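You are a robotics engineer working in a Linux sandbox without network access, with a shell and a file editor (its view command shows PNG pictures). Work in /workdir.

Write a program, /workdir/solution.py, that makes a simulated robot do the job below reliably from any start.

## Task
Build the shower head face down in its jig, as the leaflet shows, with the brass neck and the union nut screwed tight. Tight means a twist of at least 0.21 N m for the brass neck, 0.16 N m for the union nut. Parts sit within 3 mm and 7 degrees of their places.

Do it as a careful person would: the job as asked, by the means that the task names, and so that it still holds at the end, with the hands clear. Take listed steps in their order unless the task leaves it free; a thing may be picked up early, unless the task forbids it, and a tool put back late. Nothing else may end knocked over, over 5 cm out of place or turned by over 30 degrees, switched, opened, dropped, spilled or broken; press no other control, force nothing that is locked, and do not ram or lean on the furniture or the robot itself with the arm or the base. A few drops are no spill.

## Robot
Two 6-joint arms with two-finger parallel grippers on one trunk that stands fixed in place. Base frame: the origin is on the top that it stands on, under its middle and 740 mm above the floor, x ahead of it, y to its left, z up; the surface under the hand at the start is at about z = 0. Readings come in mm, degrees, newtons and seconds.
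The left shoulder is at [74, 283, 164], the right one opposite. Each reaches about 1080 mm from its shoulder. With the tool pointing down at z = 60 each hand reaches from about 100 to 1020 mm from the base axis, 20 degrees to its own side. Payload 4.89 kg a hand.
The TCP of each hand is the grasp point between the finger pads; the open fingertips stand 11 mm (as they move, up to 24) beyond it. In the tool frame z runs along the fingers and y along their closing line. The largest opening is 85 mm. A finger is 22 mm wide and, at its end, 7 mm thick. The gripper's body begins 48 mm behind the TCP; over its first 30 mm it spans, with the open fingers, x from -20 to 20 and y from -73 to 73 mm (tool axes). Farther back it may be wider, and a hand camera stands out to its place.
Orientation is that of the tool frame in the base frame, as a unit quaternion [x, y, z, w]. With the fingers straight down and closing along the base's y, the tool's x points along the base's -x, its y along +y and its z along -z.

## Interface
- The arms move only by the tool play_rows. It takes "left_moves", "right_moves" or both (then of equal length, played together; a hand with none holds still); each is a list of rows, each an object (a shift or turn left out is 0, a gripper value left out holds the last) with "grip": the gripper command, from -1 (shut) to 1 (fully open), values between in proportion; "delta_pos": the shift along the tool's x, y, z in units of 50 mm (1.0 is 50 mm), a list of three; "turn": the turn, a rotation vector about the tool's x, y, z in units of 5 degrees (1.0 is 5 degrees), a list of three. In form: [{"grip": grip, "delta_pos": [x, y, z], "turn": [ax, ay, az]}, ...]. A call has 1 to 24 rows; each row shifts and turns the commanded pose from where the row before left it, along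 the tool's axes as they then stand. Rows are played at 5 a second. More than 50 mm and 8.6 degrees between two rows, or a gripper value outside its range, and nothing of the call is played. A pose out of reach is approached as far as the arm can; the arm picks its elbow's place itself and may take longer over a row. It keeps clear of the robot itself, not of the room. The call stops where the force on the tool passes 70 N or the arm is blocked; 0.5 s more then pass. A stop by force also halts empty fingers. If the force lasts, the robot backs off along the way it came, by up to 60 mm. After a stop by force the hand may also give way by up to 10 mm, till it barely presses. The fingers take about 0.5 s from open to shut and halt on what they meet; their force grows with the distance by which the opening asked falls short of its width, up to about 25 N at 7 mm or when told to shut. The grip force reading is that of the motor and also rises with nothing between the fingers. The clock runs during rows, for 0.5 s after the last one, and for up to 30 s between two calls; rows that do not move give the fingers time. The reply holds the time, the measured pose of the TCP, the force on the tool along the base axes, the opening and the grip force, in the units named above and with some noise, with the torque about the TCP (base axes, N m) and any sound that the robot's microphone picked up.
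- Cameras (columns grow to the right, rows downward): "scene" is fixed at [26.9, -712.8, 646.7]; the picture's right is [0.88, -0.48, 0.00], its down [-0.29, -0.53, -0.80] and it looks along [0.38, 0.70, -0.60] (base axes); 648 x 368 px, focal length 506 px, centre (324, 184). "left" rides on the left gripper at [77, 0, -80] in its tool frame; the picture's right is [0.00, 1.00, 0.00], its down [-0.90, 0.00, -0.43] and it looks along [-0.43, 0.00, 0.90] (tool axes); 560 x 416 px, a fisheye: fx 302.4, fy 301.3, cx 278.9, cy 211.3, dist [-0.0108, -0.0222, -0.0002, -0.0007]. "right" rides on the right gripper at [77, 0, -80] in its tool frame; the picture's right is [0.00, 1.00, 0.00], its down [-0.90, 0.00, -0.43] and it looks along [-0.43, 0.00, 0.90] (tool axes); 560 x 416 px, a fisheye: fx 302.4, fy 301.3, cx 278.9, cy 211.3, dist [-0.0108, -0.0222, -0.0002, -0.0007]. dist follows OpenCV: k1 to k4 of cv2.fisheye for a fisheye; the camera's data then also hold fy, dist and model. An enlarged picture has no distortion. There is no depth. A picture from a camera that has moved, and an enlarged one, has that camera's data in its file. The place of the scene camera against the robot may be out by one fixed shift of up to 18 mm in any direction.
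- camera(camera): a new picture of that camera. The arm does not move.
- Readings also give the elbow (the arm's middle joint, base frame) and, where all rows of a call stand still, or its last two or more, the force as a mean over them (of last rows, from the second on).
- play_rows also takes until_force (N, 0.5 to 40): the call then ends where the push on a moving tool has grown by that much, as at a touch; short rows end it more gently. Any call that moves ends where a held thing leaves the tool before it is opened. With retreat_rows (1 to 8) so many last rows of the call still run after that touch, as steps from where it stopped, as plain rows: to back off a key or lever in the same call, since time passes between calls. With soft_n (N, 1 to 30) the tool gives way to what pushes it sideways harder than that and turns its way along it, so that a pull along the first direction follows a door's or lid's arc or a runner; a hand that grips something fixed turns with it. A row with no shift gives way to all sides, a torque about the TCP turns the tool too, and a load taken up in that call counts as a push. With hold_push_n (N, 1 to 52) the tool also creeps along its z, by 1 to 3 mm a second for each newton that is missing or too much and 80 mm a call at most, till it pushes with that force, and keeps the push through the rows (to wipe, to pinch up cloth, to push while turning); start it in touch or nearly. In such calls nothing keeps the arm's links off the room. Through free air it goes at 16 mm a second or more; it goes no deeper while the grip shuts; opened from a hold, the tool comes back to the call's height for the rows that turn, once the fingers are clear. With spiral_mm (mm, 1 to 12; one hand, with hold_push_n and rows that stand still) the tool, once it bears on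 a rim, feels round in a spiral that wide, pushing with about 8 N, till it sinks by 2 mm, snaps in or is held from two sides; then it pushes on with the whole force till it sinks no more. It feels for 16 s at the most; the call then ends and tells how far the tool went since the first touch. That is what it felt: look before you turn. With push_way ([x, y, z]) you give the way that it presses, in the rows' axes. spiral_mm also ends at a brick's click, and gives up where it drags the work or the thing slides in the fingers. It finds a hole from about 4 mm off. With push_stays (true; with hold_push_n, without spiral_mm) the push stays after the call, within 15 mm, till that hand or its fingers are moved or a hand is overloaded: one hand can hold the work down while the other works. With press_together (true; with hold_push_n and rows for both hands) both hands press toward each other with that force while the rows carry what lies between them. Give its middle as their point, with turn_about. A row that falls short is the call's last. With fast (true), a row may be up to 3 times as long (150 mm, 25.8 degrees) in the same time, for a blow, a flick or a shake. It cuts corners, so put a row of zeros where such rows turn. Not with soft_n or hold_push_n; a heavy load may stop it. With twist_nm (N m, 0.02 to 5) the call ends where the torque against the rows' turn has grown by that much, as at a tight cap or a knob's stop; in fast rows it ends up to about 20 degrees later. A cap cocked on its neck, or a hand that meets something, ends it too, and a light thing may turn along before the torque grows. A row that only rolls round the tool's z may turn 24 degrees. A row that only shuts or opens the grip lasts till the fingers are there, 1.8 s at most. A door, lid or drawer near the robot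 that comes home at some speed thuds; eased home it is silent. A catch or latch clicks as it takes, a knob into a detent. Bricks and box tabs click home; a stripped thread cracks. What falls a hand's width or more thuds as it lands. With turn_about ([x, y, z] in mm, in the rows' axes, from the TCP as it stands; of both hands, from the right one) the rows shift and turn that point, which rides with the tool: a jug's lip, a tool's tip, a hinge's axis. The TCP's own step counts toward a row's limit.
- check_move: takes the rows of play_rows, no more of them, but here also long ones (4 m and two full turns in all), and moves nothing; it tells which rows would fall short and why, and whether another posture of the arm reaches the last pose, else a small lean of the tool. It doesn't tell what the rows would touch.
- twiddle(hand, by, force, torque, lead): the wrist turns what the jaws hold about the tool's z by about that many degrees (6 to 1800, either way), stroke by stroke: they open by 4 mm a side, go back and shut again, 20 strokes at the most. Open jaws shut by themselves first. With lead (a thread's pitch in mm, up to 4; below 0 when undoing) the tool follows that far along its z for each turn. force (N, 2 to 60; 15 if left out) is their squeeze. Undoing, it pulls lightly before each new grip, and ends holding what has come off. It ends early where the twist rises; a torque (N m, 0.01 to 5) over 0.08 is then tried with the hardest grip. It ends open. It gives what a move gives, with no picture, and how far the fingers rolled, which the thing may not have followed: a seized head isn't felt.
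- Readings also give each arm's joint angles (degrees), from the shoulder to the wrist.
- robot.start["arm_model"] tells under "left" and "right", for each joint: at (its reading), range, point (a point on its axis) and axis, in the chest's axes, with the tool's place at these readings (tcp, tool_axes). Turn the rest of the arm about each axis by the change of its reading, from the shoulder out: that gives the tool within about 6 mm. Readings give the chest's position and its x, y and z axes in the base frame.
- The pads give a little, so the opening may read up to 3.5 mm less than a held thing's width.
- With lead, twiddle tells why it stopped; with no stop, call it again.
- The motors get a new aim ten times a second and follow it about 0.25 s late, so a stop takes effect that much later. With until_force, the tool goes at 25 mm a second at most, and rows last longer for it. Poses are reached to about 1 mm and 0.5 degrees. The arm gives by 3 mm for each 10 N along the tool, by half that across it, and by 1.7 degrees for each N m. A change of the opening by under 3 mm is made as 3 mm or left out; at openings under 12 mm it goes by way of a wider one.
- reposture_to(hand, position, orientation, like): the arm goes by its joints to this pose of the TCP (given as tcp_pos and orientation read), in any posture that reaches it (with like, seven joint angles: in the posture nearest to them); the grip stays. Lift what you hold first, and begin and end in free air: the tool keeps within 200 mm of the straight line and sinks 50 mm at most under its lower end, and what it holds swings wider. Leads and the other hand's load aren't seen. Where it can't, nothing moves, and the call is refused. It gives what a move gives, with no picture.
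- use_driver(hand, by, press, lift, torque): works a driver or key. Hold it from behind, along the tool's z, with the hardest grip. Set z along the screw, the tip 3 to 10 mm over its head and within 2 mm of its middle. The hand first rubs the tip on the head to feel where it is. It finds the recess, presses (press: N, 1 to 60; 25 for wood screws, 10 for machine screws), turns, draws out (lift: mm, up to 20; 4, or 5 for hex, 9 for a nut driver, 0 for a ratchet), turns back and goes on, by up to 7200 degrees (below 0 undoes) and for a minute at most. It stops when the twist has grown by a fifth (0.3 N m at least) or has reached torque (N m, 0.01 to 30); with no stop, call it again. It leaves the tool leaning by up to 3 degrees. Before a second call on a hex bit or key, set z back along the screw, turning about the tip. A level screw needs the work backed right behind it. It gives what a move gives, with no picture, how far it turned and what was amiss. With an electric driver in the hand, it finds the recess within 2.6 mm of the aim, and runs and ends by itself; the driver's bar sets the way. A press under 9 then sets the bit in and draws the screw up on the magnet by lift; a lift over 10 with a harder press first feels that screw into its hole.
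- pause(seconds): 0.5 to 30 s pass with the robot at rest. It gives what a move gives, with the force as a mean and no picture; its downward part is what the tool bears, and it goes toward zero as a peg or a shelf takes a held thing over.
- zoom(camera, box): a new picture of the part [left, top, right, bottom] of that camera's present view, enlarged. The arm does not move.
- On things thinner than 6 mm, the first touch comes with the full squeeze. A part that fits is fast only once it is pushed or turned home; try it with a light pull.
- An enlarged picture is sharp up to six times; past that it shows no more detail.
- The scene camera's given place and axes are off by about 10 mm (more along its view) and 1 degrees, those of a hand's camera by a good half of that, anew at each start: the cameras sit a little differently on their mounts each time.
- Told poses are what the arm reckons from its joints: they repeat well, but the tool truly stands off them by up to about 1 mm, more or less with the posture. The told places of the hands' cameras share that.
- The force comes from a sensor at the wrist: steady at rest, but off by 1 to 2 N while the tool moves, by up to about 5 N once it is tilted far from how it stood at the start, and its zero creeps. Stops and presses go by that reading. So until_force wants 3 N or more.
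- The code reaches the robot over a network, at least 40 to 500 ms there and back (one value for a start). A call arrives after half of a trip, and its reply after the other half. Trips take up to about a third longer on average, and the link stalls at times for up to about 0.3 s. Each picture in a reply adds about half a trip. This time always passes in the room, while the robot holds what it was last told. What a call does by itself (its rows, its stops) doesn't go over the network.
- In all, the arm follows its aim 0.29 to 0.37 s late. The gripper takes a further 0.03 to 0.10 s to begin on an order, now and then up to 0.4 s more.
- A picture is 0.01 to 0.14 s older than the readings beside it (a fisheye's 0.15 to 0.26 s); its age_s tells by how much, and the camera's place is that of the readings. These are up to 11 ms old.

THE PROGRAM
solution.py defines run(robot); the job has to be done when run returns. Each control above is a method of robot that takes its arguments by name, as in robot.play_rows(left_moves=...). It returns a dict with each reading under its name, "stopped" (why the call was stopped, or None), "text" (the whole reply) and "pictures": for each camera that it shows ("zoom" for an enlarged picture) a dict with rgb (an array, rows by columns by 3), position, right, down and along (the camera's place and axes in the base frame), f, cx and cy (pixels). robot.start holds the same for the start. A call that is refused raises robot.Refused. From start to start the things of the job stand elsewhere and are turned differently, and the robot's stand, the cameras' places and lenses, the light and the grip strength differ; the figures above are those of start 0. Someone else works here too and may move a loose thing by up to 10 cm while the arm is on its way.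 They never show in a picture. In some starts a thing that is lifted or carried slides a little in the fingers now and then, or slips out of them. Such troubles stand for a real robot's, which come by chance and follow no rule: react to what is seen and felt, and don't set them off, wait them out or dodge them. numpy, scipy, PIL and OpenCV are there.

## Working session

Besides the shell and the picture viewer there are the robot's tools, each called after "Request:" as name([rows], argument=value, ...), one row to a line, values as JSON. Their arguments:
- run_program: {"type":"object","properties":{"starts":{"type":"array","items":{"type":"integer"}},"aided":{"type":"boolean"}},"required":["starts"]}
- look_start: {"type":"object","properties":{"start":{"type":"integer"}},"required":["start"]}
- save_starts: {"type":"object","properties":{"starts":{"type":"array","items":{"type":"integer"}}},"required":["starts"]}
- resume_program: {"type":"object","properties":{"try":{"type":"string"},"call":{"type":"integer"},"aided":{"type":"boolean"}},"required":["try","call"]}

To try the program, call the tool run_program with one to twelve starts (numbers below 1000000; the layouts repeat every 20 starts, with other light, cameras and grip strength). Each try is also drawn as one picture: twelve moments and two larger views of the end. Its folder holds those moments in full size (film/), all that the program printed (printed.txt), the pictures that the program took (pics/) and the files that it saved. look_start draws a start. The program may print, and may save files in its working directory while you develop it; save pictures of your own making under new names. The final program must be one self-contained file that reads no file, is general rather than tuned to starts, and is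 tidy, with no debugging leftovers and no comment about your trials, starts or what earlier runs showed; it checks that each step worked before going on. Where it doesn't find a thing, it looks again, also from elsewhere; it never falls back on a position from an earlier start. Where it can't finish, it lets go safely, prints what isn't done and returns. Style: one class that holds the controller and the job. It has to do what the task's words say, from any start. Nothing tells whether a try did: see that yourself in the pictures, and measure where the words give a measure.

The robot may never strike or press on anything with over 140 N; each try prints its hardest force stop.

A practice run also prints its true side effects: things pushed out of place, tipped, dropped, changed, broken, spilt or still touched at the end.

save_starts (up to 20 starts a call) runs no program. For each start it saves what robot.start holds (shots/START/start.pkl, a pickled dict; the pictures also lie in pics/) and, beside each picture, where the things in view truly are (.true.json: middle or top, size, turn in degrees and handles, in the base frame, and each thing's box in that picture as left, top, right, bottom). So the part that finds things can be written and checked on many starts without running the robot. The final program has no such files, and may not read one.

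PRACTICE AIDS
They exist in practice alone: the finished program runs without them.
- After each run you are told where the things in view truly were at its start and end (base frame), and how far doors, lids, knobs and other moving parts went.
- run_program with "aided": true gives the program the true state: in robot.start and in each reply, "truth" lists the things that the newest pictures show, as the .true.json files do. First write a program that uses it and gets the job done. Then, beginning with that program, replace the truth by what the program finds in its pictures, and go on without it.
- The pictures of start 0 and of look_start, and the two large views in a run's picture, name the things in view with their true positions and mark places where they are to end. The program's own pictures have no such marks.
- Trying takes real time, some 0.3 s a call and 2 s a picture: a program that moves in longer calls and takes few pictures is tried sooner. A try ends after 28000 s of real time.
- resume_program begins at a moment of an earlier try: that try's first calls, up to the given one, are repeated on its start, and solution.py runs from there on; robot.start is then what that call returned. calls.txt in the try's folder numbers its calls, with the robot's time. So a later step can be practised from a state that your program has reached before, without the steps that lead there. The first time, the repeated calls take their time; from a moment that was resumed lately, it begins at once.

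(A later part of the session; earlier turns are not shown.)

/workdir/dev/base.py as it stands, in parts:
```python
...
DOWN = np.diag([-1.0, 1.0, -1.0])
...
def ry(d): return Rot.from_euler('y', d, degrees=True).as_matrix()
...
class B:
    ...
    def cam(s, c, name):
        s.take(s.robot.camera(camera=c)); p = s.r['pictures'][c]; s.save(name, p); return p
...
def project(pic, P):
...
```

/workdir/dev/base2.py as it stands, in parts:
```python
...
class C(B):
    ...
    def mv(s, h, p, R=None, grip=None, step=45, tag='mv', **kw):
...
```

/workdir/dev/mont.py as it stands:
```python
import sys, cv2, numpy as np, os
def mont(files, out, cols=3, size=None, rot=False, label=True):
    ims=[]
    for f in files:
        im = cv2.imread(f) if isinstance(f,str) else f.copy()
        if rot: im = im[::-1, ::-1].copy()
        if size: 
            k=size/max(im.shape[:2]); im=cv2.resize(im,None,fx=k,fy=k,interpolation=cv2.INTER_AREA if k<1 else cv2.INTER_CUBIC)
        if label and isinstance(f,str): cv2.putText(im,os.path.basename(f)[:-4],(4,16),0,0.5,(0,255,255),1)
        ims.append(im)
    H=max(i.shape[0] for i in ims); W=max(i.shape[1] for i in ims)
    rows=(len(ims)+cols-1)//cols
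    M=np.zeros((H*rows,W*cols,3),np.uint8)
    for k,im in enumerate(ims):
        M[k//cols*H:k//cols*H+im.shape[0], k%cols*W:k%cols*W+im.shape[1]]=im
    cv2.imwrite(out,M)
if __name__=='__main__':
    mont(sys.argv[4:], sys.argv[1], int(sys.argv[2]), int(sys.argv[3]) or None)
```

Request:
run_program(starts=[0], aided=true)

```text
start 0: the program ran to its end; ended at 90 s after 95 calls; force stops 0; side effects: hk neck is still touched; picture: runs/007_start0/film.png
truly, at the start (base frame, mm): spray plate middle [184.0, 130.0, 19.0], turned 105.0 degrees; nozzle mat middle [396.0, -161.0, 7.0], turned 99.0 degrees; chrome cover middle [460.0, 299.0, 11.0], turned 74.0 degrees; flow limiter middle [311.0, -238.0, 9.0], turned 122.0 degrees; swivel ball middle [469.0, -3.0, 17.0], turned 51.0 degrees; inlet strainer middle [281.0, -194.0, 10.0], turned -147.0 degrees; brass neck middle [344.0, -298.0, 12.0], turned 4.0 degrees; union nut middle [149.0, 12.0, 13.0], turned 142.0 degrees; shower head leaflet middle [607.0, -26.0, 133.0], turned -91.0 degrees
truly, at the end (base frame, mm): spray plate middle [322.0, 0.0, 34.0], turned 90.0 degrees; chrome cover middle [321.0, 0.0, 34.0], turned 86.0 degrees; flow limiter middle [311.0, -238.0, 9.0], turned 122.0 degrees; swivel ball middle [469.0, -3.0, 17.0], turned 51.0 degrees; inlet strainer middle [281.0, -194.0, 10.0], turned -147.0 degrees; brass neck middle [323.0, 0.0, 61.0], turned 13.0 degrees; union nut middle [149.0, 12.0, 13.0], turned 142.0 degrees; shower head leaflet middle [607.0, -26.0, 133.0], turned -91.0 degrees
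1, 0.4, 0.0] M[-0.06, 0.02, 0.0] w56.1 g0.1 j6 -2.2  
grip0      t68.0 p[ 343.6 -298.4   26.6] rot[-0.1  0.1 -0.1] F[0.2, 0.0, -0.1] M[-0.01, -0.03, -0.01] w32.0 g24.9 j6 -2.3  
mv         t68.9 p[ 343.7 -298.6   46.9] rot[-0.1  0.1 -0.1] F[-0.3, 0.1, -1.8] M[0.0, -0.05, -0.02] w32.0 g24.8 j6 -2.3  
mv         t69.9 p[ 343.5 -298.5   86.4] rot[-0.1  0.1 -0.1] F[0.4, -0.4, -0.7] M[0.06, 0.04, -0.01] w0.0 g18.2 j6 -2.3  1 (right hand): the held thing left the tool; the commanded pose is now the measured one 
   TRUTH brass neck [363.0, -341.0, 12.0] yaw 5.0 tilt 0 [0.0, 23.0] []
back       t74.4 p[ 343.6 -298.7   23.9] rot[-0.1  0.1 -0.1] F[0.2, 0.0, 0.6] M[0.02, 0.01, 0.0] w0.0 g18.4 j6 -2.4  17 (right hand): the force on the tool changed by as much as was asked; the commanded pose now lies on the row's li 
grip56     t75.6 p[ 343.6 -298.7   23.9] rot[-0.1  0.1 -0.1] F[0.1, -0.2, -0.2] M[0.04, 0.03, -0.01] w56.1 g0.1 j6 -2.4  
mv         t76.9 p[ 365.4 -345.   130.4] rot[ 0.   0.  -0.1] F[0.2, 0.4, -0.4] M[-0.05, 0.02, -0.03] w56.1 g0.1 j6 -11.2  
mv         t78.2 p[ 368.8 -347.6   26.1] rot[-0.1  0.2 -0.1] F[0.1, 0.0, -0.3] M[0.0, 0.0, -0.01] w56.1 g0.1 j6 -11.6  
grip0      t79.9 p[ 368.8 -347.6   26.3] rot[-0.1  0.1 -0.1] F[-0.1, 0.2, 0.2] M[0.01, -0.01, -0.01] w31.6 g24.4 j6 -11.6  
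mv         t80.7 p[ 368.8 -348.    46. ] rot[-0.1  0.1 -0.1] F[-0.1, 0.1, -1.6] M[-0.01, -0.01, -0.03] w31.6 g24.9 j6 -11.6  
mv         t81.6 p[ 369.  -348.1   85.8] rot[-0.1  0.2 -0.1] F[0.1, 0.3, -1.4] M[-0.05, 0.02, -0.01] w31.6 g24.7 j6 -11.6  
   TRUTH brass neck [369.0, -348.0, 71.0] yaw 15.0 tilt 0 [60.0, 83.0] []
mv         t82.8 p[ 368.6 -348.2  170.5] rot[-0.1  0.1 -0.1] F[-0.2, 0.0, -1.7] M[-0.01, -0.04, -0.02] w31.6 g24.8 j6 -11.6  
mv         t85.2 p[322.   -0.4 170.2] rot[ 0.1 -0.1  0.3] F[-0.1, 0.0, -1.3] M[0.0, -0.03, -0.02] w31.6 g24.7 j6 42.0  
mv         t86.3 p[322.4  -0.1  80.9] rot[ 0.1 -0.1  0.3] F[-0.2, 0.4, -0.7] M[-0.05, -0.03, -0.01] w31.6 g24.3 j6 42.0  
   TRUTH brass neck [322.0, 0.0, 67.0] yaw 16.0 tilt 0 [55.0, 78.0] []
touch      t88.0 p[323.    0.4  75.7] rot[-0.1 -0.2  0.3] F[-0.6, 0.4, 0.2] M[-0.12, -0.09, -0.02] w31.3 g24.6 j6 42.1  5 (right hand): the force on the tool changed by as much as was asked; the commanded pose now lies on the row's lin 
push8      t89.7 p[323.1   0.5  75.7] rot[-0.1 -0.2  0.3] F[-1.5, -0.8, 5.6] M[-0.14, -0.08, -0.02] w31.3 g24.9 j6 42.1  
   TRUTH brass neck [323.0, 0.0, 61.0] yaw 13.0 tilt 4 [48.0, 74.0] []
```

```bash
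cd /workdir; cat runs/007_start0/printed.txt | head -60 | cut -c1-250
```

```text
mv         t1.4 p[ 450.  -300.3  299.8] rot[ 0.3 -0.1  0. ] F[0.1, 0.4, 0.1] M[-0.05, 0.03, -0.02] w85.3 g0.0 j6 -2.3  
mv         t4.3 p[399.9 345.7 249.6] rot[0.1 0.1 0. ] F[0.9, 0.3, 0.2] M[-0.03, 0.13, 0.01] w85.3 g0.1 j6 -10.3  
mv         t6.6 p[184.7 129.2 130.4] rot[ 0.1 -0.2 14.9] F[-0.2, -0.2, 0.1] M[0.03, -0.03, 0.01] w42.2 g0.0 j6 56.8  
mv         t7.9 p[184.5 129.8  36.2] rot[ 0.1  0.  14.9] F[-0.1, 1.9, 1.4] M[0.1, 0.01, 0.01] w42.5 g0.9 j6 56.6  
grip0      t9.0 p[184.7 129.   36.2] rot[-0.2  0.  14.9] F[0.0, 0.3, 1.3] M[0.07, 0.2, 0.0] w18.0 g24.7 j6 56.6  
mv         t10.7 p[184.4 129.6  55.6] rot[-0.2  0.  14.9] F[0.3, 0.1, -1.1] M[-0.01, 0.04, -0.01] w18.0 g24.7 j6 56.5  
mv         t11.5 p[183.7 130.1  95.6] rot[-0.2  0.  14.9] F[-0.1, -0.2, -1.5] M[0.03, -0.03, 0.01] w18.0 g25.1 j6 56.5  
   TRUTH spray plate [185.0, 130.0, 79.0] yaw 105.0 tilt 0 [59.0, 98.0] []
mv         t12.8 p[183.9 129.9 169.5] rot[-0.2  0.  14.9] F[0.4, 0.0, -1.4] M[0.0, 0.06, 0.01] w18.0 g24.5 j6 56.5  
mv         t15.3 p[323.4  -0.2 170.1] rot[-0.2 -0.2  0.1] F[-0.2, -0.3, -1.2] M[0.03, 0.0, 0.01] w18.0 g24.9 j6 42.3  
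mv         t16.5 p[322.8  -0.1  56.3] rot[-0.2 -0.2  0.1] F[-0.1, -0.6, -0.6] M[0.1, -0.02, 0.02] w18.0 g24.9 j6 42.4  
   TRUTH spray plate [324.0, 0.0, 40.0] yaw 90.0 tilt 0 [20.0, 60.0] []
touch      t18.1 p[323.   -0.1  53.7] rot[0.  0.1 0.1] F[-0.3, 0.0, -1.4] M[0.0, -0.03, 0.0] w18.0 g24.6 j6 42.3  4 (left hand): the force on the tool changed by as much as was asked; the commanded pose now lies on the row's line 
push8      t19.8 p[323.7  -0.3  50.9] rot[0.  0.1 0.1] F[-0.7, 1.0, 6.1] M[0.09, 0.14, 0.07] w18.0 g25.5 j6 42.3  
   TRUTH spray plate [325.0, -1.0, 34.0] yaw 90.0 tilt 4 [12.0, 57.0] []
grip34     t21.4 p[323.7  -0.3  50.8] rot[0.  0.1 0.1] F[-0.3, -0.2, 0.2] M[0.03, -0.04, 0.01] w34.0 g0.1 j6 42.3  
mv         t23.5 p[323.4  -0.3 126.7] rot[-0.1  0.   0.1] F[0.2, -0.3, 0.0] M[0.04, 0.02, 0.0] w34.0 g0.1 j6 42.3  
   TRUTH spray plate [325.0, -1.0, 34.0] yaw 90.0 tilt 4 [12.0, 57.0] []
mv         t25.9 p[399.5 300.  200.3] rot[-0.3  0.1  0.1] F[0.0, -0.3, -0.2] M[0.05, -0.01, 0.01] w34.0 g0.1 j6 -2.6  
mv         t27.8 p[ 395.6 -161.3  129.2] rot[-0.2  0.1  9.1] F[0.0, -0.2, -0.1] M[0.03, -0.01, 0.01] w54.1 g0.0 j6 10.2  
mv         t29.1 p[ 395.8 -161.2   27.6] rot[-0.1  0.2  9.1] F[-0.3, 0.2, 0.4] M[-0.03, -0.04, -0.01] w54.1 g0.2 j6 10.1  
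grip0      t30.7 p[ 395.7 -161.2   27.9] rot[-0.1  0.1  9.1] F[-0.1, 0.1, 0.0] M[-0.02, 0.0, -0.01] w27.5 g24.9 j6 10.1  
mv         t31.6 p[ 395.6 -161.4   47.9] rot[0.  0.1 9.1] F[-0.1, -0.1, -0.9] M[0.01, -0.02, -0.02] w27.5 g24.6 j6 10.1  
mv         t32.4 p[ 396.  -161.    88.7] rot[0.  0.1 9.1] F[0.0, 0.1, -0.7] M[-0.02, 0.0, -0.02] w27.5 g24.5 j6 10.1  
   TRUTH nozzle mat [397.0, -161.0, 67.0] yaw 99.0 tilt 0 [60.0, 74.0] []
mv         t33.7 p[ 396.1 -161.1  169.9] rot[0.  0.1 9.1] F[0.1, 0.3, -0.5] M[-0.04, 0.02, -0.03] w27.5 g24.6 j6 10.1  
mv         t35.3 p[323.1  -0.4 169.2] rot[ 0.1  0.2 -0.1] F[0.2, -0.4, -0.6] M[0.07, 0.03, -0.02] w27.9 g25.1 j6 42.2  
mv         t36.3 p[323.5  -0.4  82.8] rot[ 0.  -0.1 -0.1] F[0.1, -0.1, -0.2] M[0.01, 0.02, -0.01] w27.9 g24.9 j6 42.4  
   TRUTH nozzle mat [324.0, 0.0, 62.0] yaw 90.0 tilt 0 [55.0, 69.0] []
touch      t37.8 p[323.4  -0.3  80.9] rot[ 0.  -0.2 -0.1] F[0.5, 0.0, 0.8] M[-0.03, 0.06, -0.01] w27.5 g24.4 j6 42.4  3 (right hand): the force on the tool changed by as much as was asked; the commanded pose now lies on the row's lin 
push8      t39.4 p[323.5  -0.2  80.9] rot[-0.1 -0.3 -0.2] F[-1.4, -0.8, 8.4] M[-0.1, 0.02, -0.03] w27.9 g24.9 j6 42.5  
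   TRUTH nozzle mat [324.0, 0.0, 60.0] yaw 90.0 tilt 1 [52.0, 68.0] []
grip46     t41.0 p[323.5  -0.3  80.8] rot[-0.1 -0.1 -0.1] F[0.0, 0.3, 0.4] M[-0.04, 0.0, 0.0] w45.9 g0.0 j6 42.4  
mv         t42.1 p[323.3  -0.3 127.3] rot[0.3 0.2 0.3] F[-0.1, 0.2, -0.8] M[-0.03, -0.02, -0.02] w45.9 g0.1 j6 41.7  
   TRUTH nozzle mat [324.0, 0.0, 55.0] yaw 90.0 tilt 20 [30.0, 80.0] []
mv         t44.5 p[ 399.4 -300.5  201.3] rot[ 0.1  0.1 -0.1] F[-0.3, 0.5, 0.0] M[-0.07, -0.04, -0.01] w45.9 g0.0 j6 -2.4  
mv         t45.8 p[460.4 298.8 130. ] rot[  0.1   0.1 -15.7] F[-0.1, 0.2, -0.2] M[-0.04, -0.02, 0.01] w72.1 g0.0 j6 -17.5  
mv         t47.1 p[460.1 299.1  31.1] rot[  0.1   0.  -16.2] F[0.2, -0.4, 0.4] M[0.07, 0.03, 0.02] w72.1 g0.0 j6 -18.0  
grip0      t48.8 p[459.7 298.7  31.4] rot[  0.1   0.  -16.2] F[-0.1, -0.4, 0.9] M[-0.01, 0.11, -0.02] w47.9 g24.9 j6 -17.9  
mv         t49.6 p[459.9 298.4  51.6] rot[  0.1  -0.1 -16.2] F[0.3, 0.2, -1.6] M[-0.02, 0.06, 0.0] w47.9 g24.5 j6 -17.9  
mv         t50.5 p[459.9 299.3  90.9] rot[  0.1   0.  -16.2] F[0.3, -0.1, -1.8] M[0.03, 0.04, 0.01] w47.9 g24.4 j6 -18.1  
   TRUTH chrome cover [460.0, 299.0, 69.0] yaw 70.0 tilt 0 [58.0, 81.0] []
mv         t51.7 p[460.3 299.  170.5] rot[  0.1   0.  -16.2] F[0.4, 0.2, -0.7] M[-0.04, 0.06, 0.0] w47.9 g24.7 j6 -18.0  
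mv         t54.1 p[323.6  -0.7 170.8] rot[-0.2 -0.2  0. ] F[0.1, 0.0, -1.2] M[0.01, 0.04, 0.01] w47.9 g24.5 j6 42.3  
mv         t55.1 p[323.7  -0.9  86.4] rot[-0.1 -0.1  0. ] F[-0.2, 0.1, -0.7] M[-0.02, -0.01, 0.01] w47.6 g24.6 j6 42.3  
   TRUTH chrome cover [324.0, -1.0, 65.0] yaw 86.0 tilt 0 [53.0, 76.0] []
touch      t57.8 p[324.4  -0.9  73.3] rot[-0.1 -0.1  0. ] F[0.2, -0.1, -0.8] M[0.04, 0.01, 0.01] w47.6 g24.6 j6 42.2  9 (left hand): the force on the tool changed by as much as was asked; the commanded pose now lies on the row's line 
push8      t59.4 p[323.8  -1.   63.3] rot[ 0.  -0.1  0. ] F[0.3, 0.5, -0.6] M[-0.04, -0.01, 0.0] w47.6 g24.7 j6 42.3  
   TRUTH chrome cover [324.0, -1.0, 42.0] yaw 86.0 tilt 2 [29.0, 55.0] []
grip64     t60.9 p[323.8  -1.   63.3] rot[-0.1 -0.1  0. ] F[0.1, 0.3, 0.0] M[-0.04, 0.01, 0.01] w63.9 g0.0 j6 42.3  
mv         t62.0 p[323.2  -0.6 130.3] rot[-0.1 -0.1  0. ] F[0.1, 0.1, 0.6] M[-0.01, 0.01, 0.0] w63.9 g0.1 j6 42.3  
   TRUTH chrome cover [323.0, -1.0, 38.0] yaw 86.0 tilt 4 [24.0, 53.0] []
mv         t64.4 p[400.  301.2 199.6] rot[-0.2  0.2  0. ] F[0.4, -0.1, -0.1] M[0.01, 0.04, 0.01] w63.9 g0.0 j6 -2.7  
mv         t65.5 p[ 343.8 -297.7  130.3] rot[-0.2  0.  -0.1] F[0.0, -0.1, -0.2] M[0.04, 0.01, -0.01] w56.1 g0.0 j6 -2.1  
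mv         t66.8 p[ 343.1 -298.    26.5] rot[-0.2  0.2 -0.1] F[0.1, 0.4, 0.0] M[-0.06, 0.02, 0.0] w56.1 g0.1 j6 -2.2  
grip0      t68.0 p[ 343.6 -298.4   26.6] rot[-0.1  0.1 -0.1] F[0.2, 0.0, -0.1] M[-0.01, -0.03, -0.01] w32.0 g24.9 j6 -2.3  
mv         t68.9 p[ 343.7 -298.6   46.9] rot[-0.1  0.1 -0.1] F[-0.3, 0.1, -1.8] M[0.0, -0.05, -0.02] w32.0 g24.8 j6 -2.3  
mv         t69.9 p[ 343.5 -298.5   86.4] rot[-0.1  0.1 -0.1] F[0.4, -0.4, -0.7] M[0.06, 0.04, -0.01] w0.0 g18.2 j6 -2.3  1 (right hand): the held thing left the tool; the commanded pose is now the measured one 
   TRUTH brass neck [363.0, -341.0, 12.0] yaw 5.0 tilt 0 [0.0, 23.0] []
back       t74.4 p[ 343.6 -298.7   23.9] rot[-0.1  0.1 -0.1] F[0.2, 0.0, 0.6] M[0.02, 0.01, 0.0] w0.0 g18.4 j6 -2.4  17 (right hand): the force on the tool changed by as much as was asked; the commanded pose now lies on the row's li 
```

```bash
cd /workdir
R=runs/007_start0; sed -n 60,64p $R/printed.txt | cut -c1-160; python3 dev/mont.py tmp/m.png 4 450 $R/z_in_spra.png $R/z_done_spra.png $R/z_done_nozz.png $R/z_over_chro.png $R/z_done_chro.png $R/z_over_bras.png $R/z_in_bras.png $R/f_in_bras.png
```

```text
back       t74.4 p[ 343.6 -298.7   23.9] rot[-0.1  0.1 -0.1] F[0.2, 0.0, 0.6] M[0.02, 0.01, 0.0] w0.0 g18.4 j6 -2.4  17 (right hand): the force on the tool chan
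grip56     t75.6 p[ 343.6 -298.7   23.9] rot[-0.1  0.1 -0.1] F[0.1, -0.2, -0.2] M[0.04, 0.03, -0.01] w56.1 g0.1 j6 -2.4  
mv         t76.9 p[ 365.4 -345.   130.4] rot[ 0.   0.  -0.1] F[0.2, 0.4, -0.4] M[-0.05, 0.02, -0.03] w56.1 g0.1 j6 -11.2  
mv         t78.2 p[ 368.8 -347.6   26.1] rot[-0.1  0.2 -0.1] F[0.1, 0.0, -0.3] M[0.0, 0.0, -0.01] w56.1 g0.1 j6 -11.6  
grip0      t79.9 p[ 368.8 -347.6   26.3] rot[-0.1  0.1 -0.1] F[-0.1, 0.2, 0.2] M[0.01, -0.01, -0.01] w31.6 g24.4 j6 -11.6  
```

View /workdir/tmp/m.png

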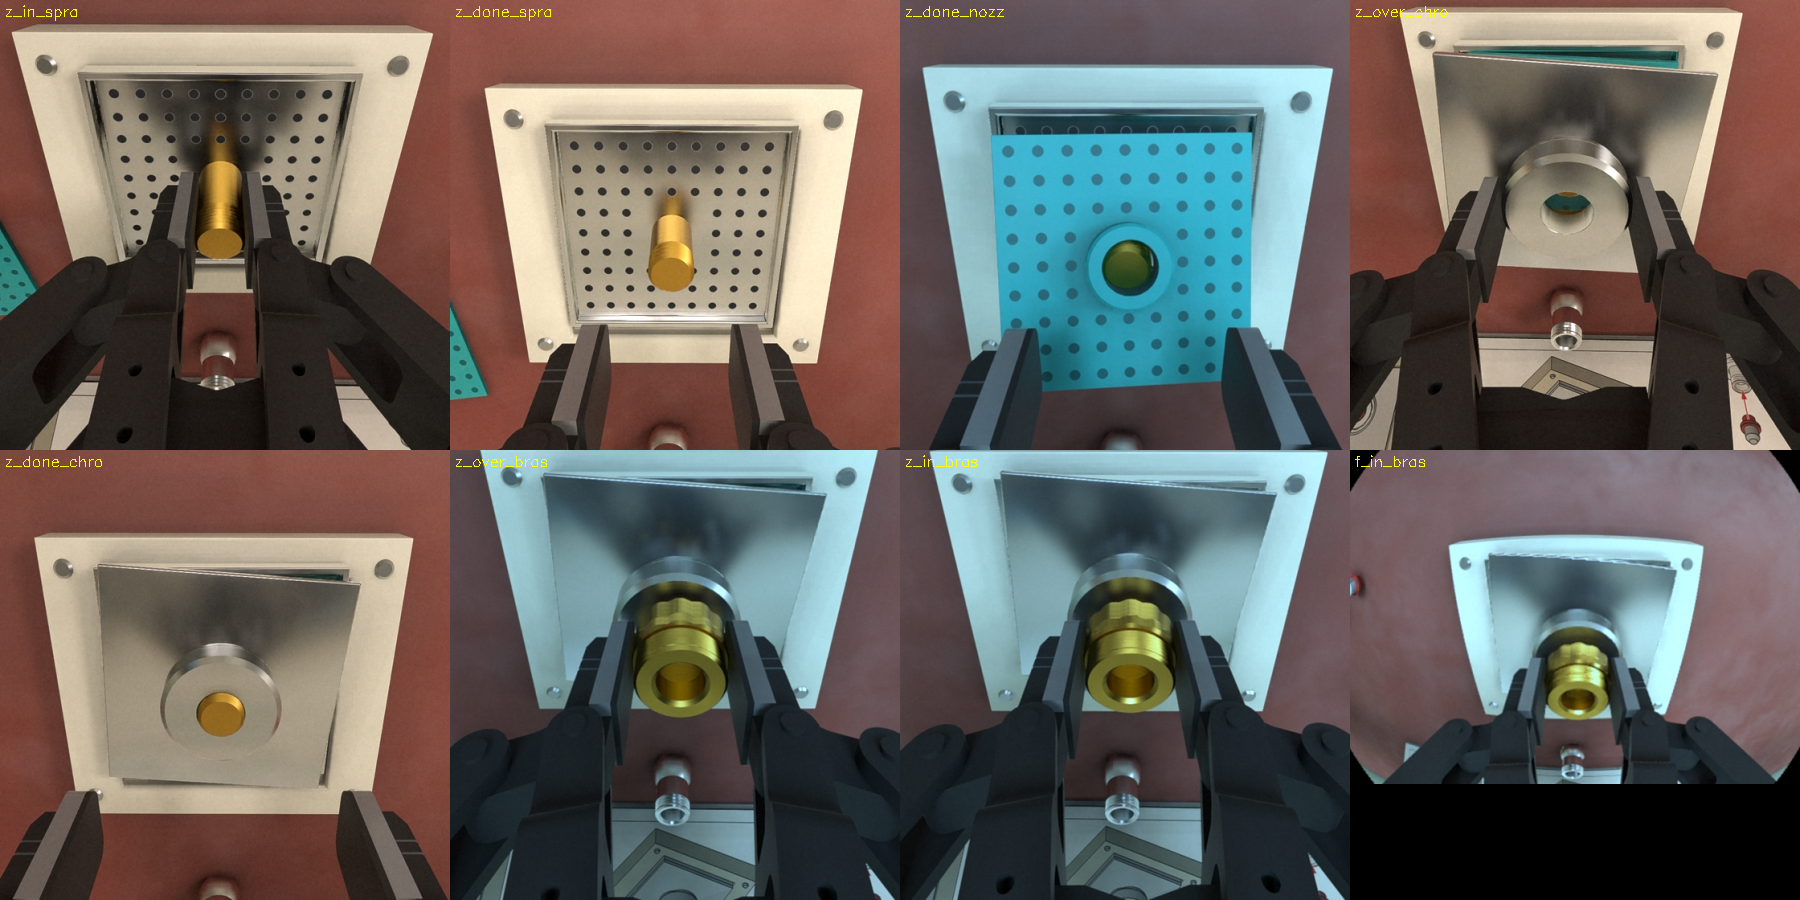

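```bash
cd /workdir
cat > dev/e6.py <<'EOF'
def run(robot):
    b = C(robot)
    for h in ('right', 'left'):
        s = 1 if h == 'left' else -1
        p = b.cmd[h][0]
        b.mv(h, [p[0]-20, p[1], 340], DOWN)
    for h in ('right', 'left'):
        s = 1 if h == 'left' else -1
        b.mv(h, [400, s*340, 340], ry(12) @ DOWN)
        b.cam(h, h+'_A')
    for h in ('right', 'left'):
        s = 1 if h == 'left' else -1
        b.mv(h, [400, s*60, 340], ry(12) @ DOWN)
        b.cam(h, h+'_B')
        b.mv(h, [250, s*170, 340], ry(12) @ DOWN)
        b.cam(h, h+'_C')
        b.mv(h, [400, s*340, 340], ry(12) @ DOWN)
    b.cam('scene', 'scene')
    json.dump(b.truth, open('truth.json', 'w'))
EOF
cat dev/base.py dev/base2.py dev/e6.py > solution.py
```

```text
(no output)
```

Request:
run_program(starts=[2,6,18], aided=true)

```text
start 2: the program ran to its end; ended at 18 s after 17 calls; force stops 0; side effects: none; picture: runs/008_start2/film.png
truly, at the start (base frame, mm): spray plate middle [49.0, 179.0, 19.0], turned -120.0 degrees; nozzle mat middle [313.0, 117.0, 7.0], turned 1.0 degrees; chrome cover middle [287.0, 425.0, 11.0], turned 66.0 degrees; flow limiter middle [141.0, -232.0, 9.0], turned -62.0 degrees; swivel ball middle [74.0, 47.0, 17.0], turned 17.0 degrees; inlet strainer middle [191.0, -262.0, 10.0], turned 102.0 degrees; brass neck middle [294.0, -88.0, 12.0], turned 179.0 degrees; union nut middle [268.0, -256.0, 13.0], turned -12.0 degrees; shower head leaflet middle [478.0, 4.0, 133.0], turned -88.0 degrees
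truly, at the end (base frame, mm): spray plate middle [49.0, 179.0, 19.0], turned -120.0 degrees; nozzle mat middle [313.0, 117.0, 7.0], turned 1.0 degrees; chrome cover middle [287.0, 425.0, 11.0], turned 66.0 degrees; flow limiter middle [141.0, -232.0, 9.0], turned -62.0 degrees; swivel ball middle [74.0, 47.0, 17.0], turned 17.0 degrees; inlet strainer middle [191.0, -262.0, 10.0], turned 102.0 degrees; brass neck middle [294.0, -88.0, 12.0], turned 179.0 degrees; union nut middle [268.0, -256.0, 13.0], turned -12.0 degrees; shower head leaflet middle [478.0, 4.0, 133.0], turned -88.0 degrees
mv         t0.9 p[454.1  16.8 339.9] rot[-0.1  0.   0. ] F[-0.2, -0.2, 0.0] M[0.04, -0.02, 0.0] w85.2 g0.0 j6 34.8  
mv         t1.8 p[348.6 475.8 339.9] rot[ 0.  -0.1  0. ] F[0.2, 0.1, 0.5] M[-0.02, 0.01, -0.01] w85.2 g0.1 j6 -38.1  
mv         t4.3 p[ 400.4 -339.6  339.1] rot[ 0.2 11.9 -0.1] F[-0.7, 0.2, 0.7] M[-0.02, -0.11, 0.02] w85.2 g0.0 j6 -7.9  
mv         t6.0 p[399.1 339.6 339.4] rot[ 0.3 12.   0. ] F[-0.5, 0.3, 0.2] M[-0.03, -0.09, 0.03] w85.2 g0.1 j6 -7.5  
mv         t8.4 p[400.4 -59.4 340.1] rot[-0.2 12.  -0.1] F[-0.9, -0.4, 1.2] M[0.07, -0.17, 0.0] w85.2 g0.1 j6 27.8  
mv         t10.3 p[ 249.6 -170.   339.2] rot[ 0.  11.8 -0.1] F[-0.6, 0.6, 0.9] M[-0.07, -0.1, 0.03] w85.2 g0.1 j6 23.1  
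mv         t12.4 p[ 400.9 -339.7  339. ] rot[ 0.1 12.1 -0.1] F[-1.0, 0.3, 0.9] M[-0.04, -0.16, 0.02] w85.2 g0.0 j6 -7.8  
mv         t14.5 p[399.7  60.  341.1] rot[-0.1 11.9 -0.1] F[-0.9, 0.5, -0.1] M[-0.06, -0.15, 0.06] w85.2 g0.0 j6 27.5  
mv         t16.3 p[249.6 170.5 339.8] rot[-0.2 12.  -0.1] F[-0.7, -0.1, -0.2] M[0.04, -0.12, 0.04] w85.2 g0.0 j6 22.7  
mv         t18.4 p[400.4 339.9 340.3] rot[-0.1 12.2 -0.1] F[-1.0, -0.1, 0.0] M[0.04, -0.17, 0.03] w85.2 g0.0 j6 -8.1

start 6: the program ran to its end; ended at 26 s after 17 calls; force stops 0; side effects: none; picture: runs/008_start6/film.png
truly, at the start (base frame, mm): spray plate middle [212.0, 248.0, 19.0], turned 59.0 degrees; nozzle mat middle [422.0, 65.0, 7.0], turned 17.0 degrees; chrome cover middle [408.0, 333.0, 11.0], turned -156.0 degrees; flow limiter middle [464.0, -17.0, 9.0], turned -55.0 degrees; swivel ball middle [168.0, 76.0, 17.0], turned -145.0 degrees; inlet strainer middle [99.0, 68.0, 10.0], turned -150.0 degrees; brass neck middle [314.0, -261.0, 12.0], turned 57.0 degrees; union nut middle [158.0, 8.0, 13.0], turned -63.0 degrees; shower head leaflet middle [604.0, 124.0, 133.0], turned -89.0 degrees
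truly, at the end (base frame, mm): spray plate middle [212.0, 248.0, 19.0], turned 59.0 degrees; nozzle mat middle [422.0, 65.0, 7.0], turned 17.0 degrees; chrome cover middle [408.0, 333.0, 11.0], turned -156.0 degrees; flow limiter middle [464.0, -17.0, 9.0], turned -55.0 degrees; swivel ball middle [168.0, 76.0, 17.0], turned -145.0 degrees; inlet strainer middle [99.0, 68.0, 10.0], turned -150.0 degrees; brass neck middle [314.0, -261.0, 12.0], turned 57.0 degrees; union nut middle [158.0, 8.0, 13.0], turned -63.0 degrees; shower head leaflet middle [604.0, 124.0, 133.0], turned -89.0 degrees
mv         t1.1 p[534.7 -86.8 339.7] rot[0. 0. 0.] F[-0.4, -0.4, -0.3] M[0.06, -0.06, -0.01] w85.2 g0.0 j6 21.7  
mv         t2.5 p[433.6 476.5 339.6] rot[ 0.1 -0.2  0. ] F[0.2, -0.2, -0.1] M[0.03, 0.05, -0.01] w85.2 g0.0 j6 -29.4  
mv         t5.1 p[ 399.7 -340.   339.7] rot[ 0.5 11.8  0. ] F[0.2, 0.0, 0.1] M[-0.02, 0.04, 0.0] w85.2 g0.0 j6 -8.2  
mv         t7.7 p[399.  340.6 340.4] rot[ 0.  11.9  0. ] F[-0.4, 0.0, -0.6] M[0.01, -0.01, -0.02] w85.2 g0.0 j6 -8.0  
mv         t11.0 p[399.8 -59.8 339.3] rot[-0.2 11.9 -0.1] F[-0.3, -0.2, 0.2] M[0.01, -0.07, -0.03] w85.2 g0.1 j6 27.7  
mv         t13.7 p[ 250.3 -170.6  339.5] rot[-0.1 11.8 -0.1] F[-0.3, -0.2, 0.1] M[0.02, -0.04, -0.02] w85.2 g0.1 j6 23.0  
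mv         t16.6 p[ 400.6 -340.2  340.5] rot[ 0.  12.  -0.1] F[0.1, 0.2, -0.2] M[-0.07, 0.02, 0.0] w85.2 g0.1 j6 -7.8  
mv         t19.1 p[399.8  60.  340.3] rot[ 0.  11.9  0. ] F[-0.3, 0.0, -0.1] M[0.0, -0.02, -0.01] w85.2 g0.1 j6 27.6  
mv         t21.9 p[250.5 170.2 340. ] rot[-0.2 11.9  0. ] F[-0.4, -0.3, -0.2] M[0.04, -0.02, -0.03] w85.2 g0.1 j6 22.7  
mv         t24.9 p[400.5 340.3 340.7] rot[-0.2 12.2  0. ] F[-0.6, -0.3, -0.7] M[0.05, -0.06, -0.03] w85.2 g0.1 j6 -8.0

start 18: the program ran to its end; ended at 20 s after 17 calls; force stops 0; side effects: none; picture: runs/008_start18/film.png
truly, at the start (base frame, mm): spray plate middle [176.0, 51.0, 19.0], turned 140.0 degrees; nozzle mat middle [254.0, -330.0, 7.0], turned -92.0 degrees; chrome cover middle [376.0, 317.0, 11.0], turned 158.0 degrees; flow limiter middle [166.0, -103.0, 9.0], turned -160.0 degrees; swivel ball middle [426.0, -59.0, 17.0], turned 83.0 degrees; inlet strainer middle [507.0, -330.0, 10.0], turned -70.0 degrees; brass neck middle [29.0, -146.0, 12.0], turned -117.0 degrees; union nut middle [417.0, -211.0, 13.0], turned 31.0 degrees; shower head leaflet middle [609.0, -65.0, 133.0], turned -91.0 degrees
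truly, at the end (base frame, mm): spray plate middle [176.0, 51.0, 19.0], turned 140.0 degrees; nozzle mat middle [254.0, -330.0, 7.0], turned -92.0 degrees; chrome cover middle [376.0, 317.0, 11.0], turned 158.0 degrees; flow limiter middle [166.0, -103.0, 9.0], turned -160.0 degrees; swivel ball middle [426.0, -59.0, 17.0], turned 83.0 degrees; inlet strainer middle [507.0, -330.0, 10.0], turned -70.0 degrees; brass neck middle [29.0, -146.0, 12.0], turned -117.0 degrees; union nut middle [417.0, -211.0, 13.0], turned 31.0 degrees; shower head leaflet middle [609.0, -65.0, 133.0], turned -91.0 degrees
mv         t1.2 p[ 512.6 -175.   339.7] rot[ 0.1 -0.1  0. ] F[0.2, 0.2, -0.4] M[0.0, 0.03, 0.0] w85.2 g0.1 j6 13.3  
mv         t2.6 p[611.4 241.7 339.9] rot[ 0.  -0.1  0. ] F[0.4, -0.2, 0.6] M[0.03, 0.05, 0.0] w85.2 g0.0 j6 4.5  
mv         t4.3 p[ 399.7 -339.7  340.1] rot[ 0.2 11.8  0. ] F[1.1, 0.3, -0.1] M[-0.03, 0.15, -0.01] w85.2 g0.0 j6 -8.0  
mv         t6.5 p[399.8 339.2 339.7] rot[-0.1 11.9  0. ] F[1.2, 0.2, 0.4] M[-0.03, 0.17, 0.0] w85.2 g0.1 j6 -7.9  
mv         t8.9 p[399.4 -59.1 339.5] rot[-0.2 11.8 -0.1] F[0.5, 0.2, 0.1] M[-0.02, 0.05, -0.01] w85.2 g0.3 j6 27.8  
mv         t10.9 p[ 250.  -170.5  340. ] rot[ 0.1 11.8 -0.1] F[1.1, 0.3, -0.2] M[-0.02, 0.16, -0.01] w85.2 g0.0 j6 22.9  
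mv         t13.1 p[ 400.8 -340.   340.6] rot[ 0.2 12.   0. ] F[0.4, 0.1, 0.4] M[0.01, 0.06, -0.02] w85.2 g0.1 j6 -8.0  
mv         t15.4 p[399.9  59.9 340.5] rot[ 0.1 12.2  0. ] F[0.5, 0.8, 0.4] M[-0.11, 0.07, 0.02] w85.2 g0.1 j6 27.6  
mv         t17.4 p[250.1 170.  339.3] rot[-0.1 12.   0. ] F[0.9, 0.0, -0.2] M[0.0, 0.14, -0.02] w85.2 g0.0 j6 22.9  
mv         t19.6 p[399.9 339.7 340.2] rot[-0.1 12.2  0. ] F[0.4, 0.3, -0.3] M[-0.05, 0.06, 0.0] w85.2 g0.0 j6 -7.9
```

```bash
cd /workdir; ls runs; python3 dev/mont.py tmp/m.png 4 500 runs/*_start2/{right_A,right_B,left_C,left_A}.png runs/*_start6/{right_A,right_C,left_B,left_A}.png runs/*_start18/{right_A,right_C,left_C,scene}.png
```

```text
002_start1
003_start0
004_start0
005_start0
006_start0
007_start0
008_start18
008_start2
008_start6
```

View /workdir/tmp/m.png

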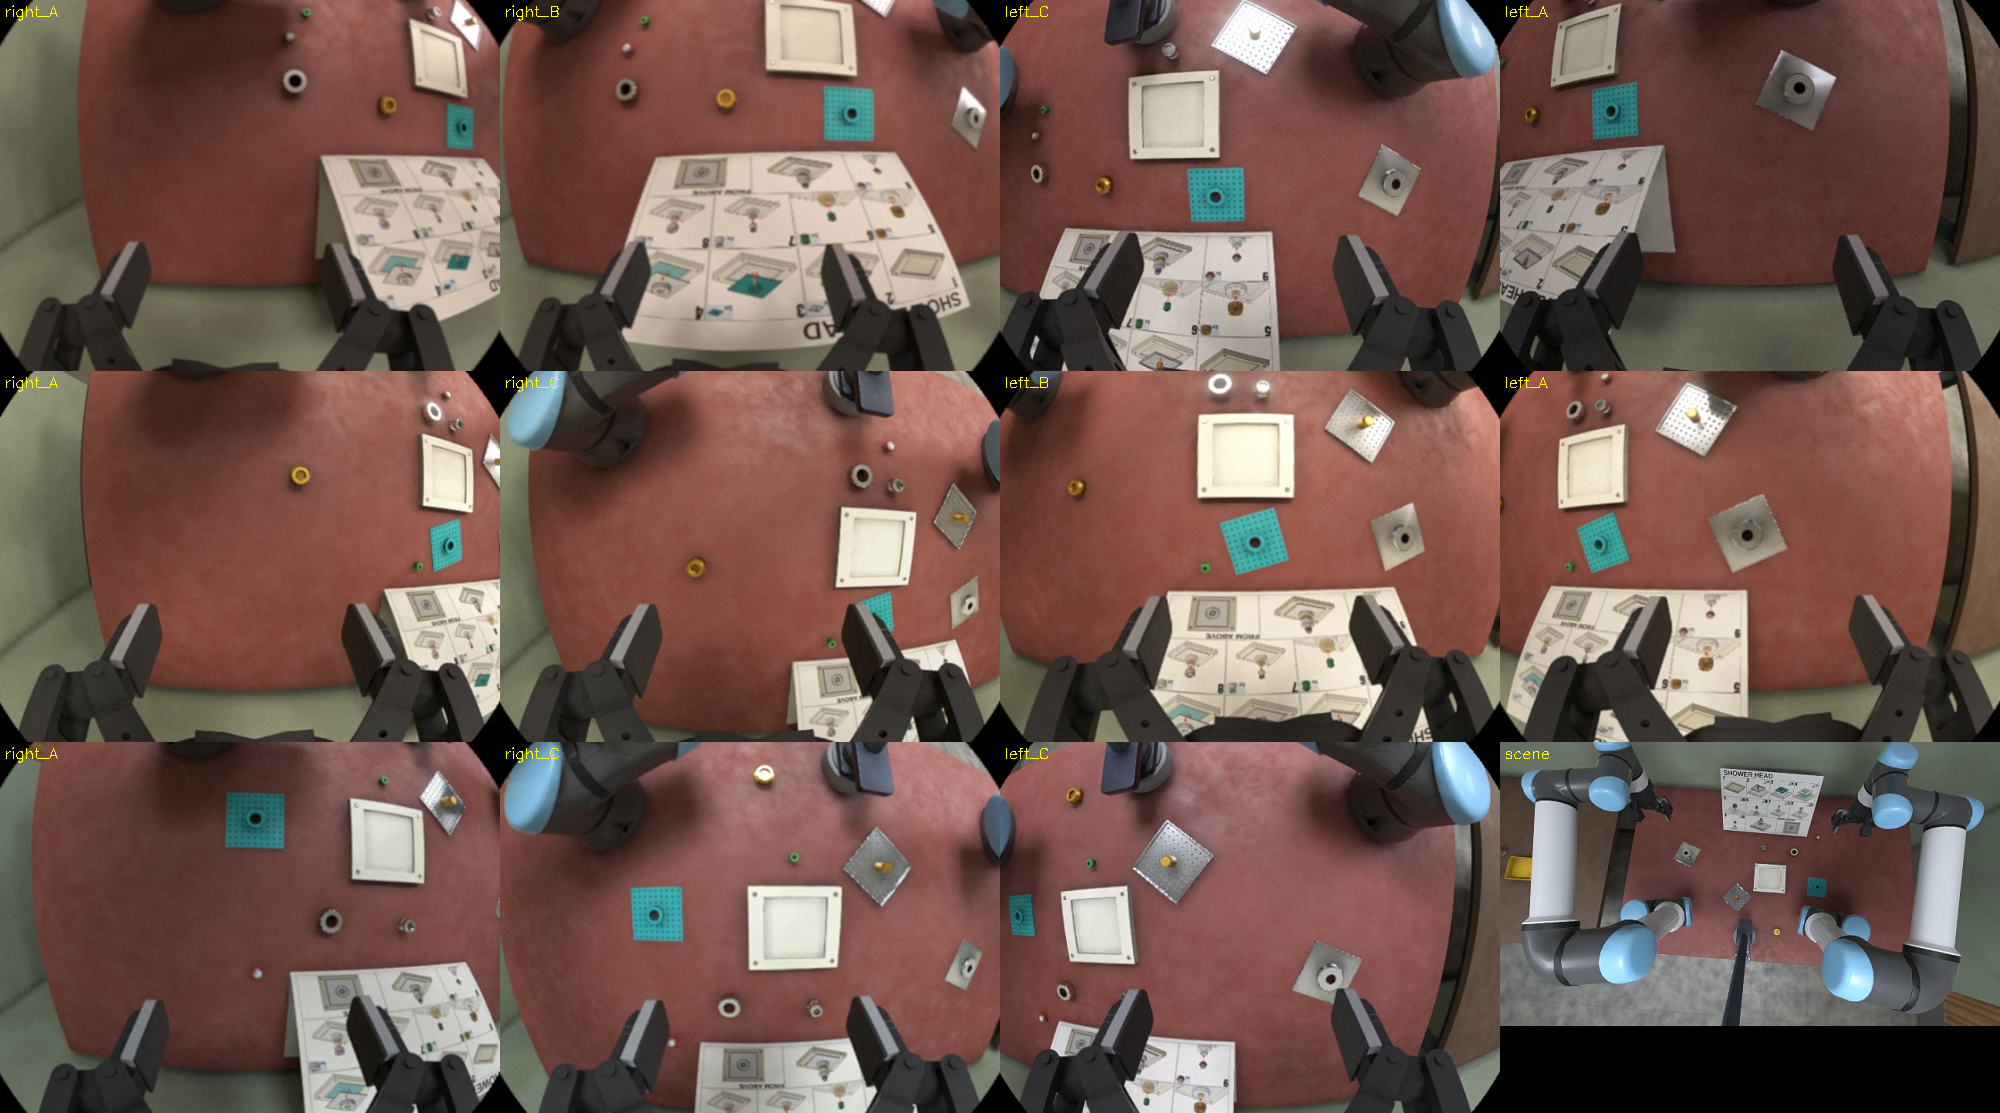

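```bash
cd /workdir; cat > dev/tri.py <<'EOF'
from cal1 import *
np.set_printoptions(suppress=True, linewidth=160)
def ray(pic,u,v):
    x=(u-pic['cx'])/pic['f']; y=(v-pic['cy'])/pic.get('fy',pic['f'])
    if pic.get('model')=='fisheye':
        td=np.hypot(x,y); th=td; k=pic['dist']
        for _ in range(10): th=td/(1+k[0]*th**2+k[1]*th**4+k[2]*th**6+k[3]*th**8)
        d=np.array([x/td*np.sin(th),y/td*np.sin(th),np.cos(th)])
    else: d=np.array([x,y,1.])
    d=d[0]*pic['right']+d[1]*pic['down']+d[2]*pic['along']; return d/np.linalg.norm(d)
def onz(pic,u,v,z=0):
    d=ray(pic,u,v); return pic['position']+d*(z-pic['position'][2])/d[2]
def tri(*obs):
    A=np.zeros((3,3));b=np.zeros(3)
    for p,u,v in obs:
        d=ray(p,u,v); M=np.eye(3)-np.outer(d,d); A+=M; b+=M@p['position']
    return np.linalg.solve(A,b)
L=lambda f: pickle.load(open(f,'rb'))['pic']
if __name__=='__main__':
    k=560/500
    r=L('runs/008_start18/right_C.pkl'); l=L('runs/008_start18/left_C.pkl')
    print(tri((r,(857-500)*k,(795-742)*k),(l,(1102-1000)*k,(793-742)*k)), tri((r,(893-500)*k,(795-742)*k),(l,(1140-1000)*k,(795-742)*k)))
    for s,pts in ((2,[(78,150),(250,285)]),(6,[(82,480-371),(250,690-371)]),(18,[(32,870-742),(250,1070-742)])):
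        p=L(f'runs/008_start{s}/right_A.pkl'); print(s,[np.round(onz(p,u*k,v*k)) for u,v in pts])
    print(onz(L('runs/008_start2/left_A.pkl'),450*k,150*k), onz(L('runs/008_start6/left_A.pkl'),452*k,130*k))
    ims=[]
    for f,box in (('shots/12/pics/000_scene.png',(60,130,260,290)),('shots/2/pics/000_scene.png',(350,100,500,220)),('shots/15/pics/000_scene.png',(350,240,510,368)),('shots/7/pics/000_scene.png',(30,170,200,306))):
        im=cv2.imread(f)[box[1]:box[3],box[0]:box[2]]; ims.append(cv2.resize(im,(450,360),interpolation=cv2.INTER_CUBIC))
    cv2.imwrite('tmp/m.png',np.hstack(ims))
    p=pickle.load(open('shots/12/start.pkl','rb'))['pictures']['scene']
    for P in ([0,0,0],[0,0,60],[0,0,100],[0,0,130],[80,0,115],[-100,0,115],[0,0,500],[-100,0,500]): print(P,np.round((project(p,P)-[60,130])*2.25))
EOF
python3 dev/tri.py
```

```text
[ 83.09859604 -28.68734276 106.4153968 ] [ 83.76287147  28.25971864 102.66729672]
2 [array([ 370., -658.,    0.]), array([ 635., -337.,    0.])]
6 [array([ 293., -647.,    0.]), array([ 723., -338.,    0.])]
18 [array([ 314., -795.,    0.]), array([ 753., -337.,    0.])]
[363.54296556 751.66265857   0.        ] [322.21638738 746.94552964   0.        ]
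[0, 0, 0] [260. 236.]
[0, 0, 60] [245. 185.]
[0, 0, 100] [235. 148.]
[0, 0, 130] [226. 119.]
[80, 0, 115] [332. 102.]
[-100, 0, 115] [ 93. 177.]
[0, 0, 500] [  76. -400.]
[-100, 0, 500] [-132. -370.]
```

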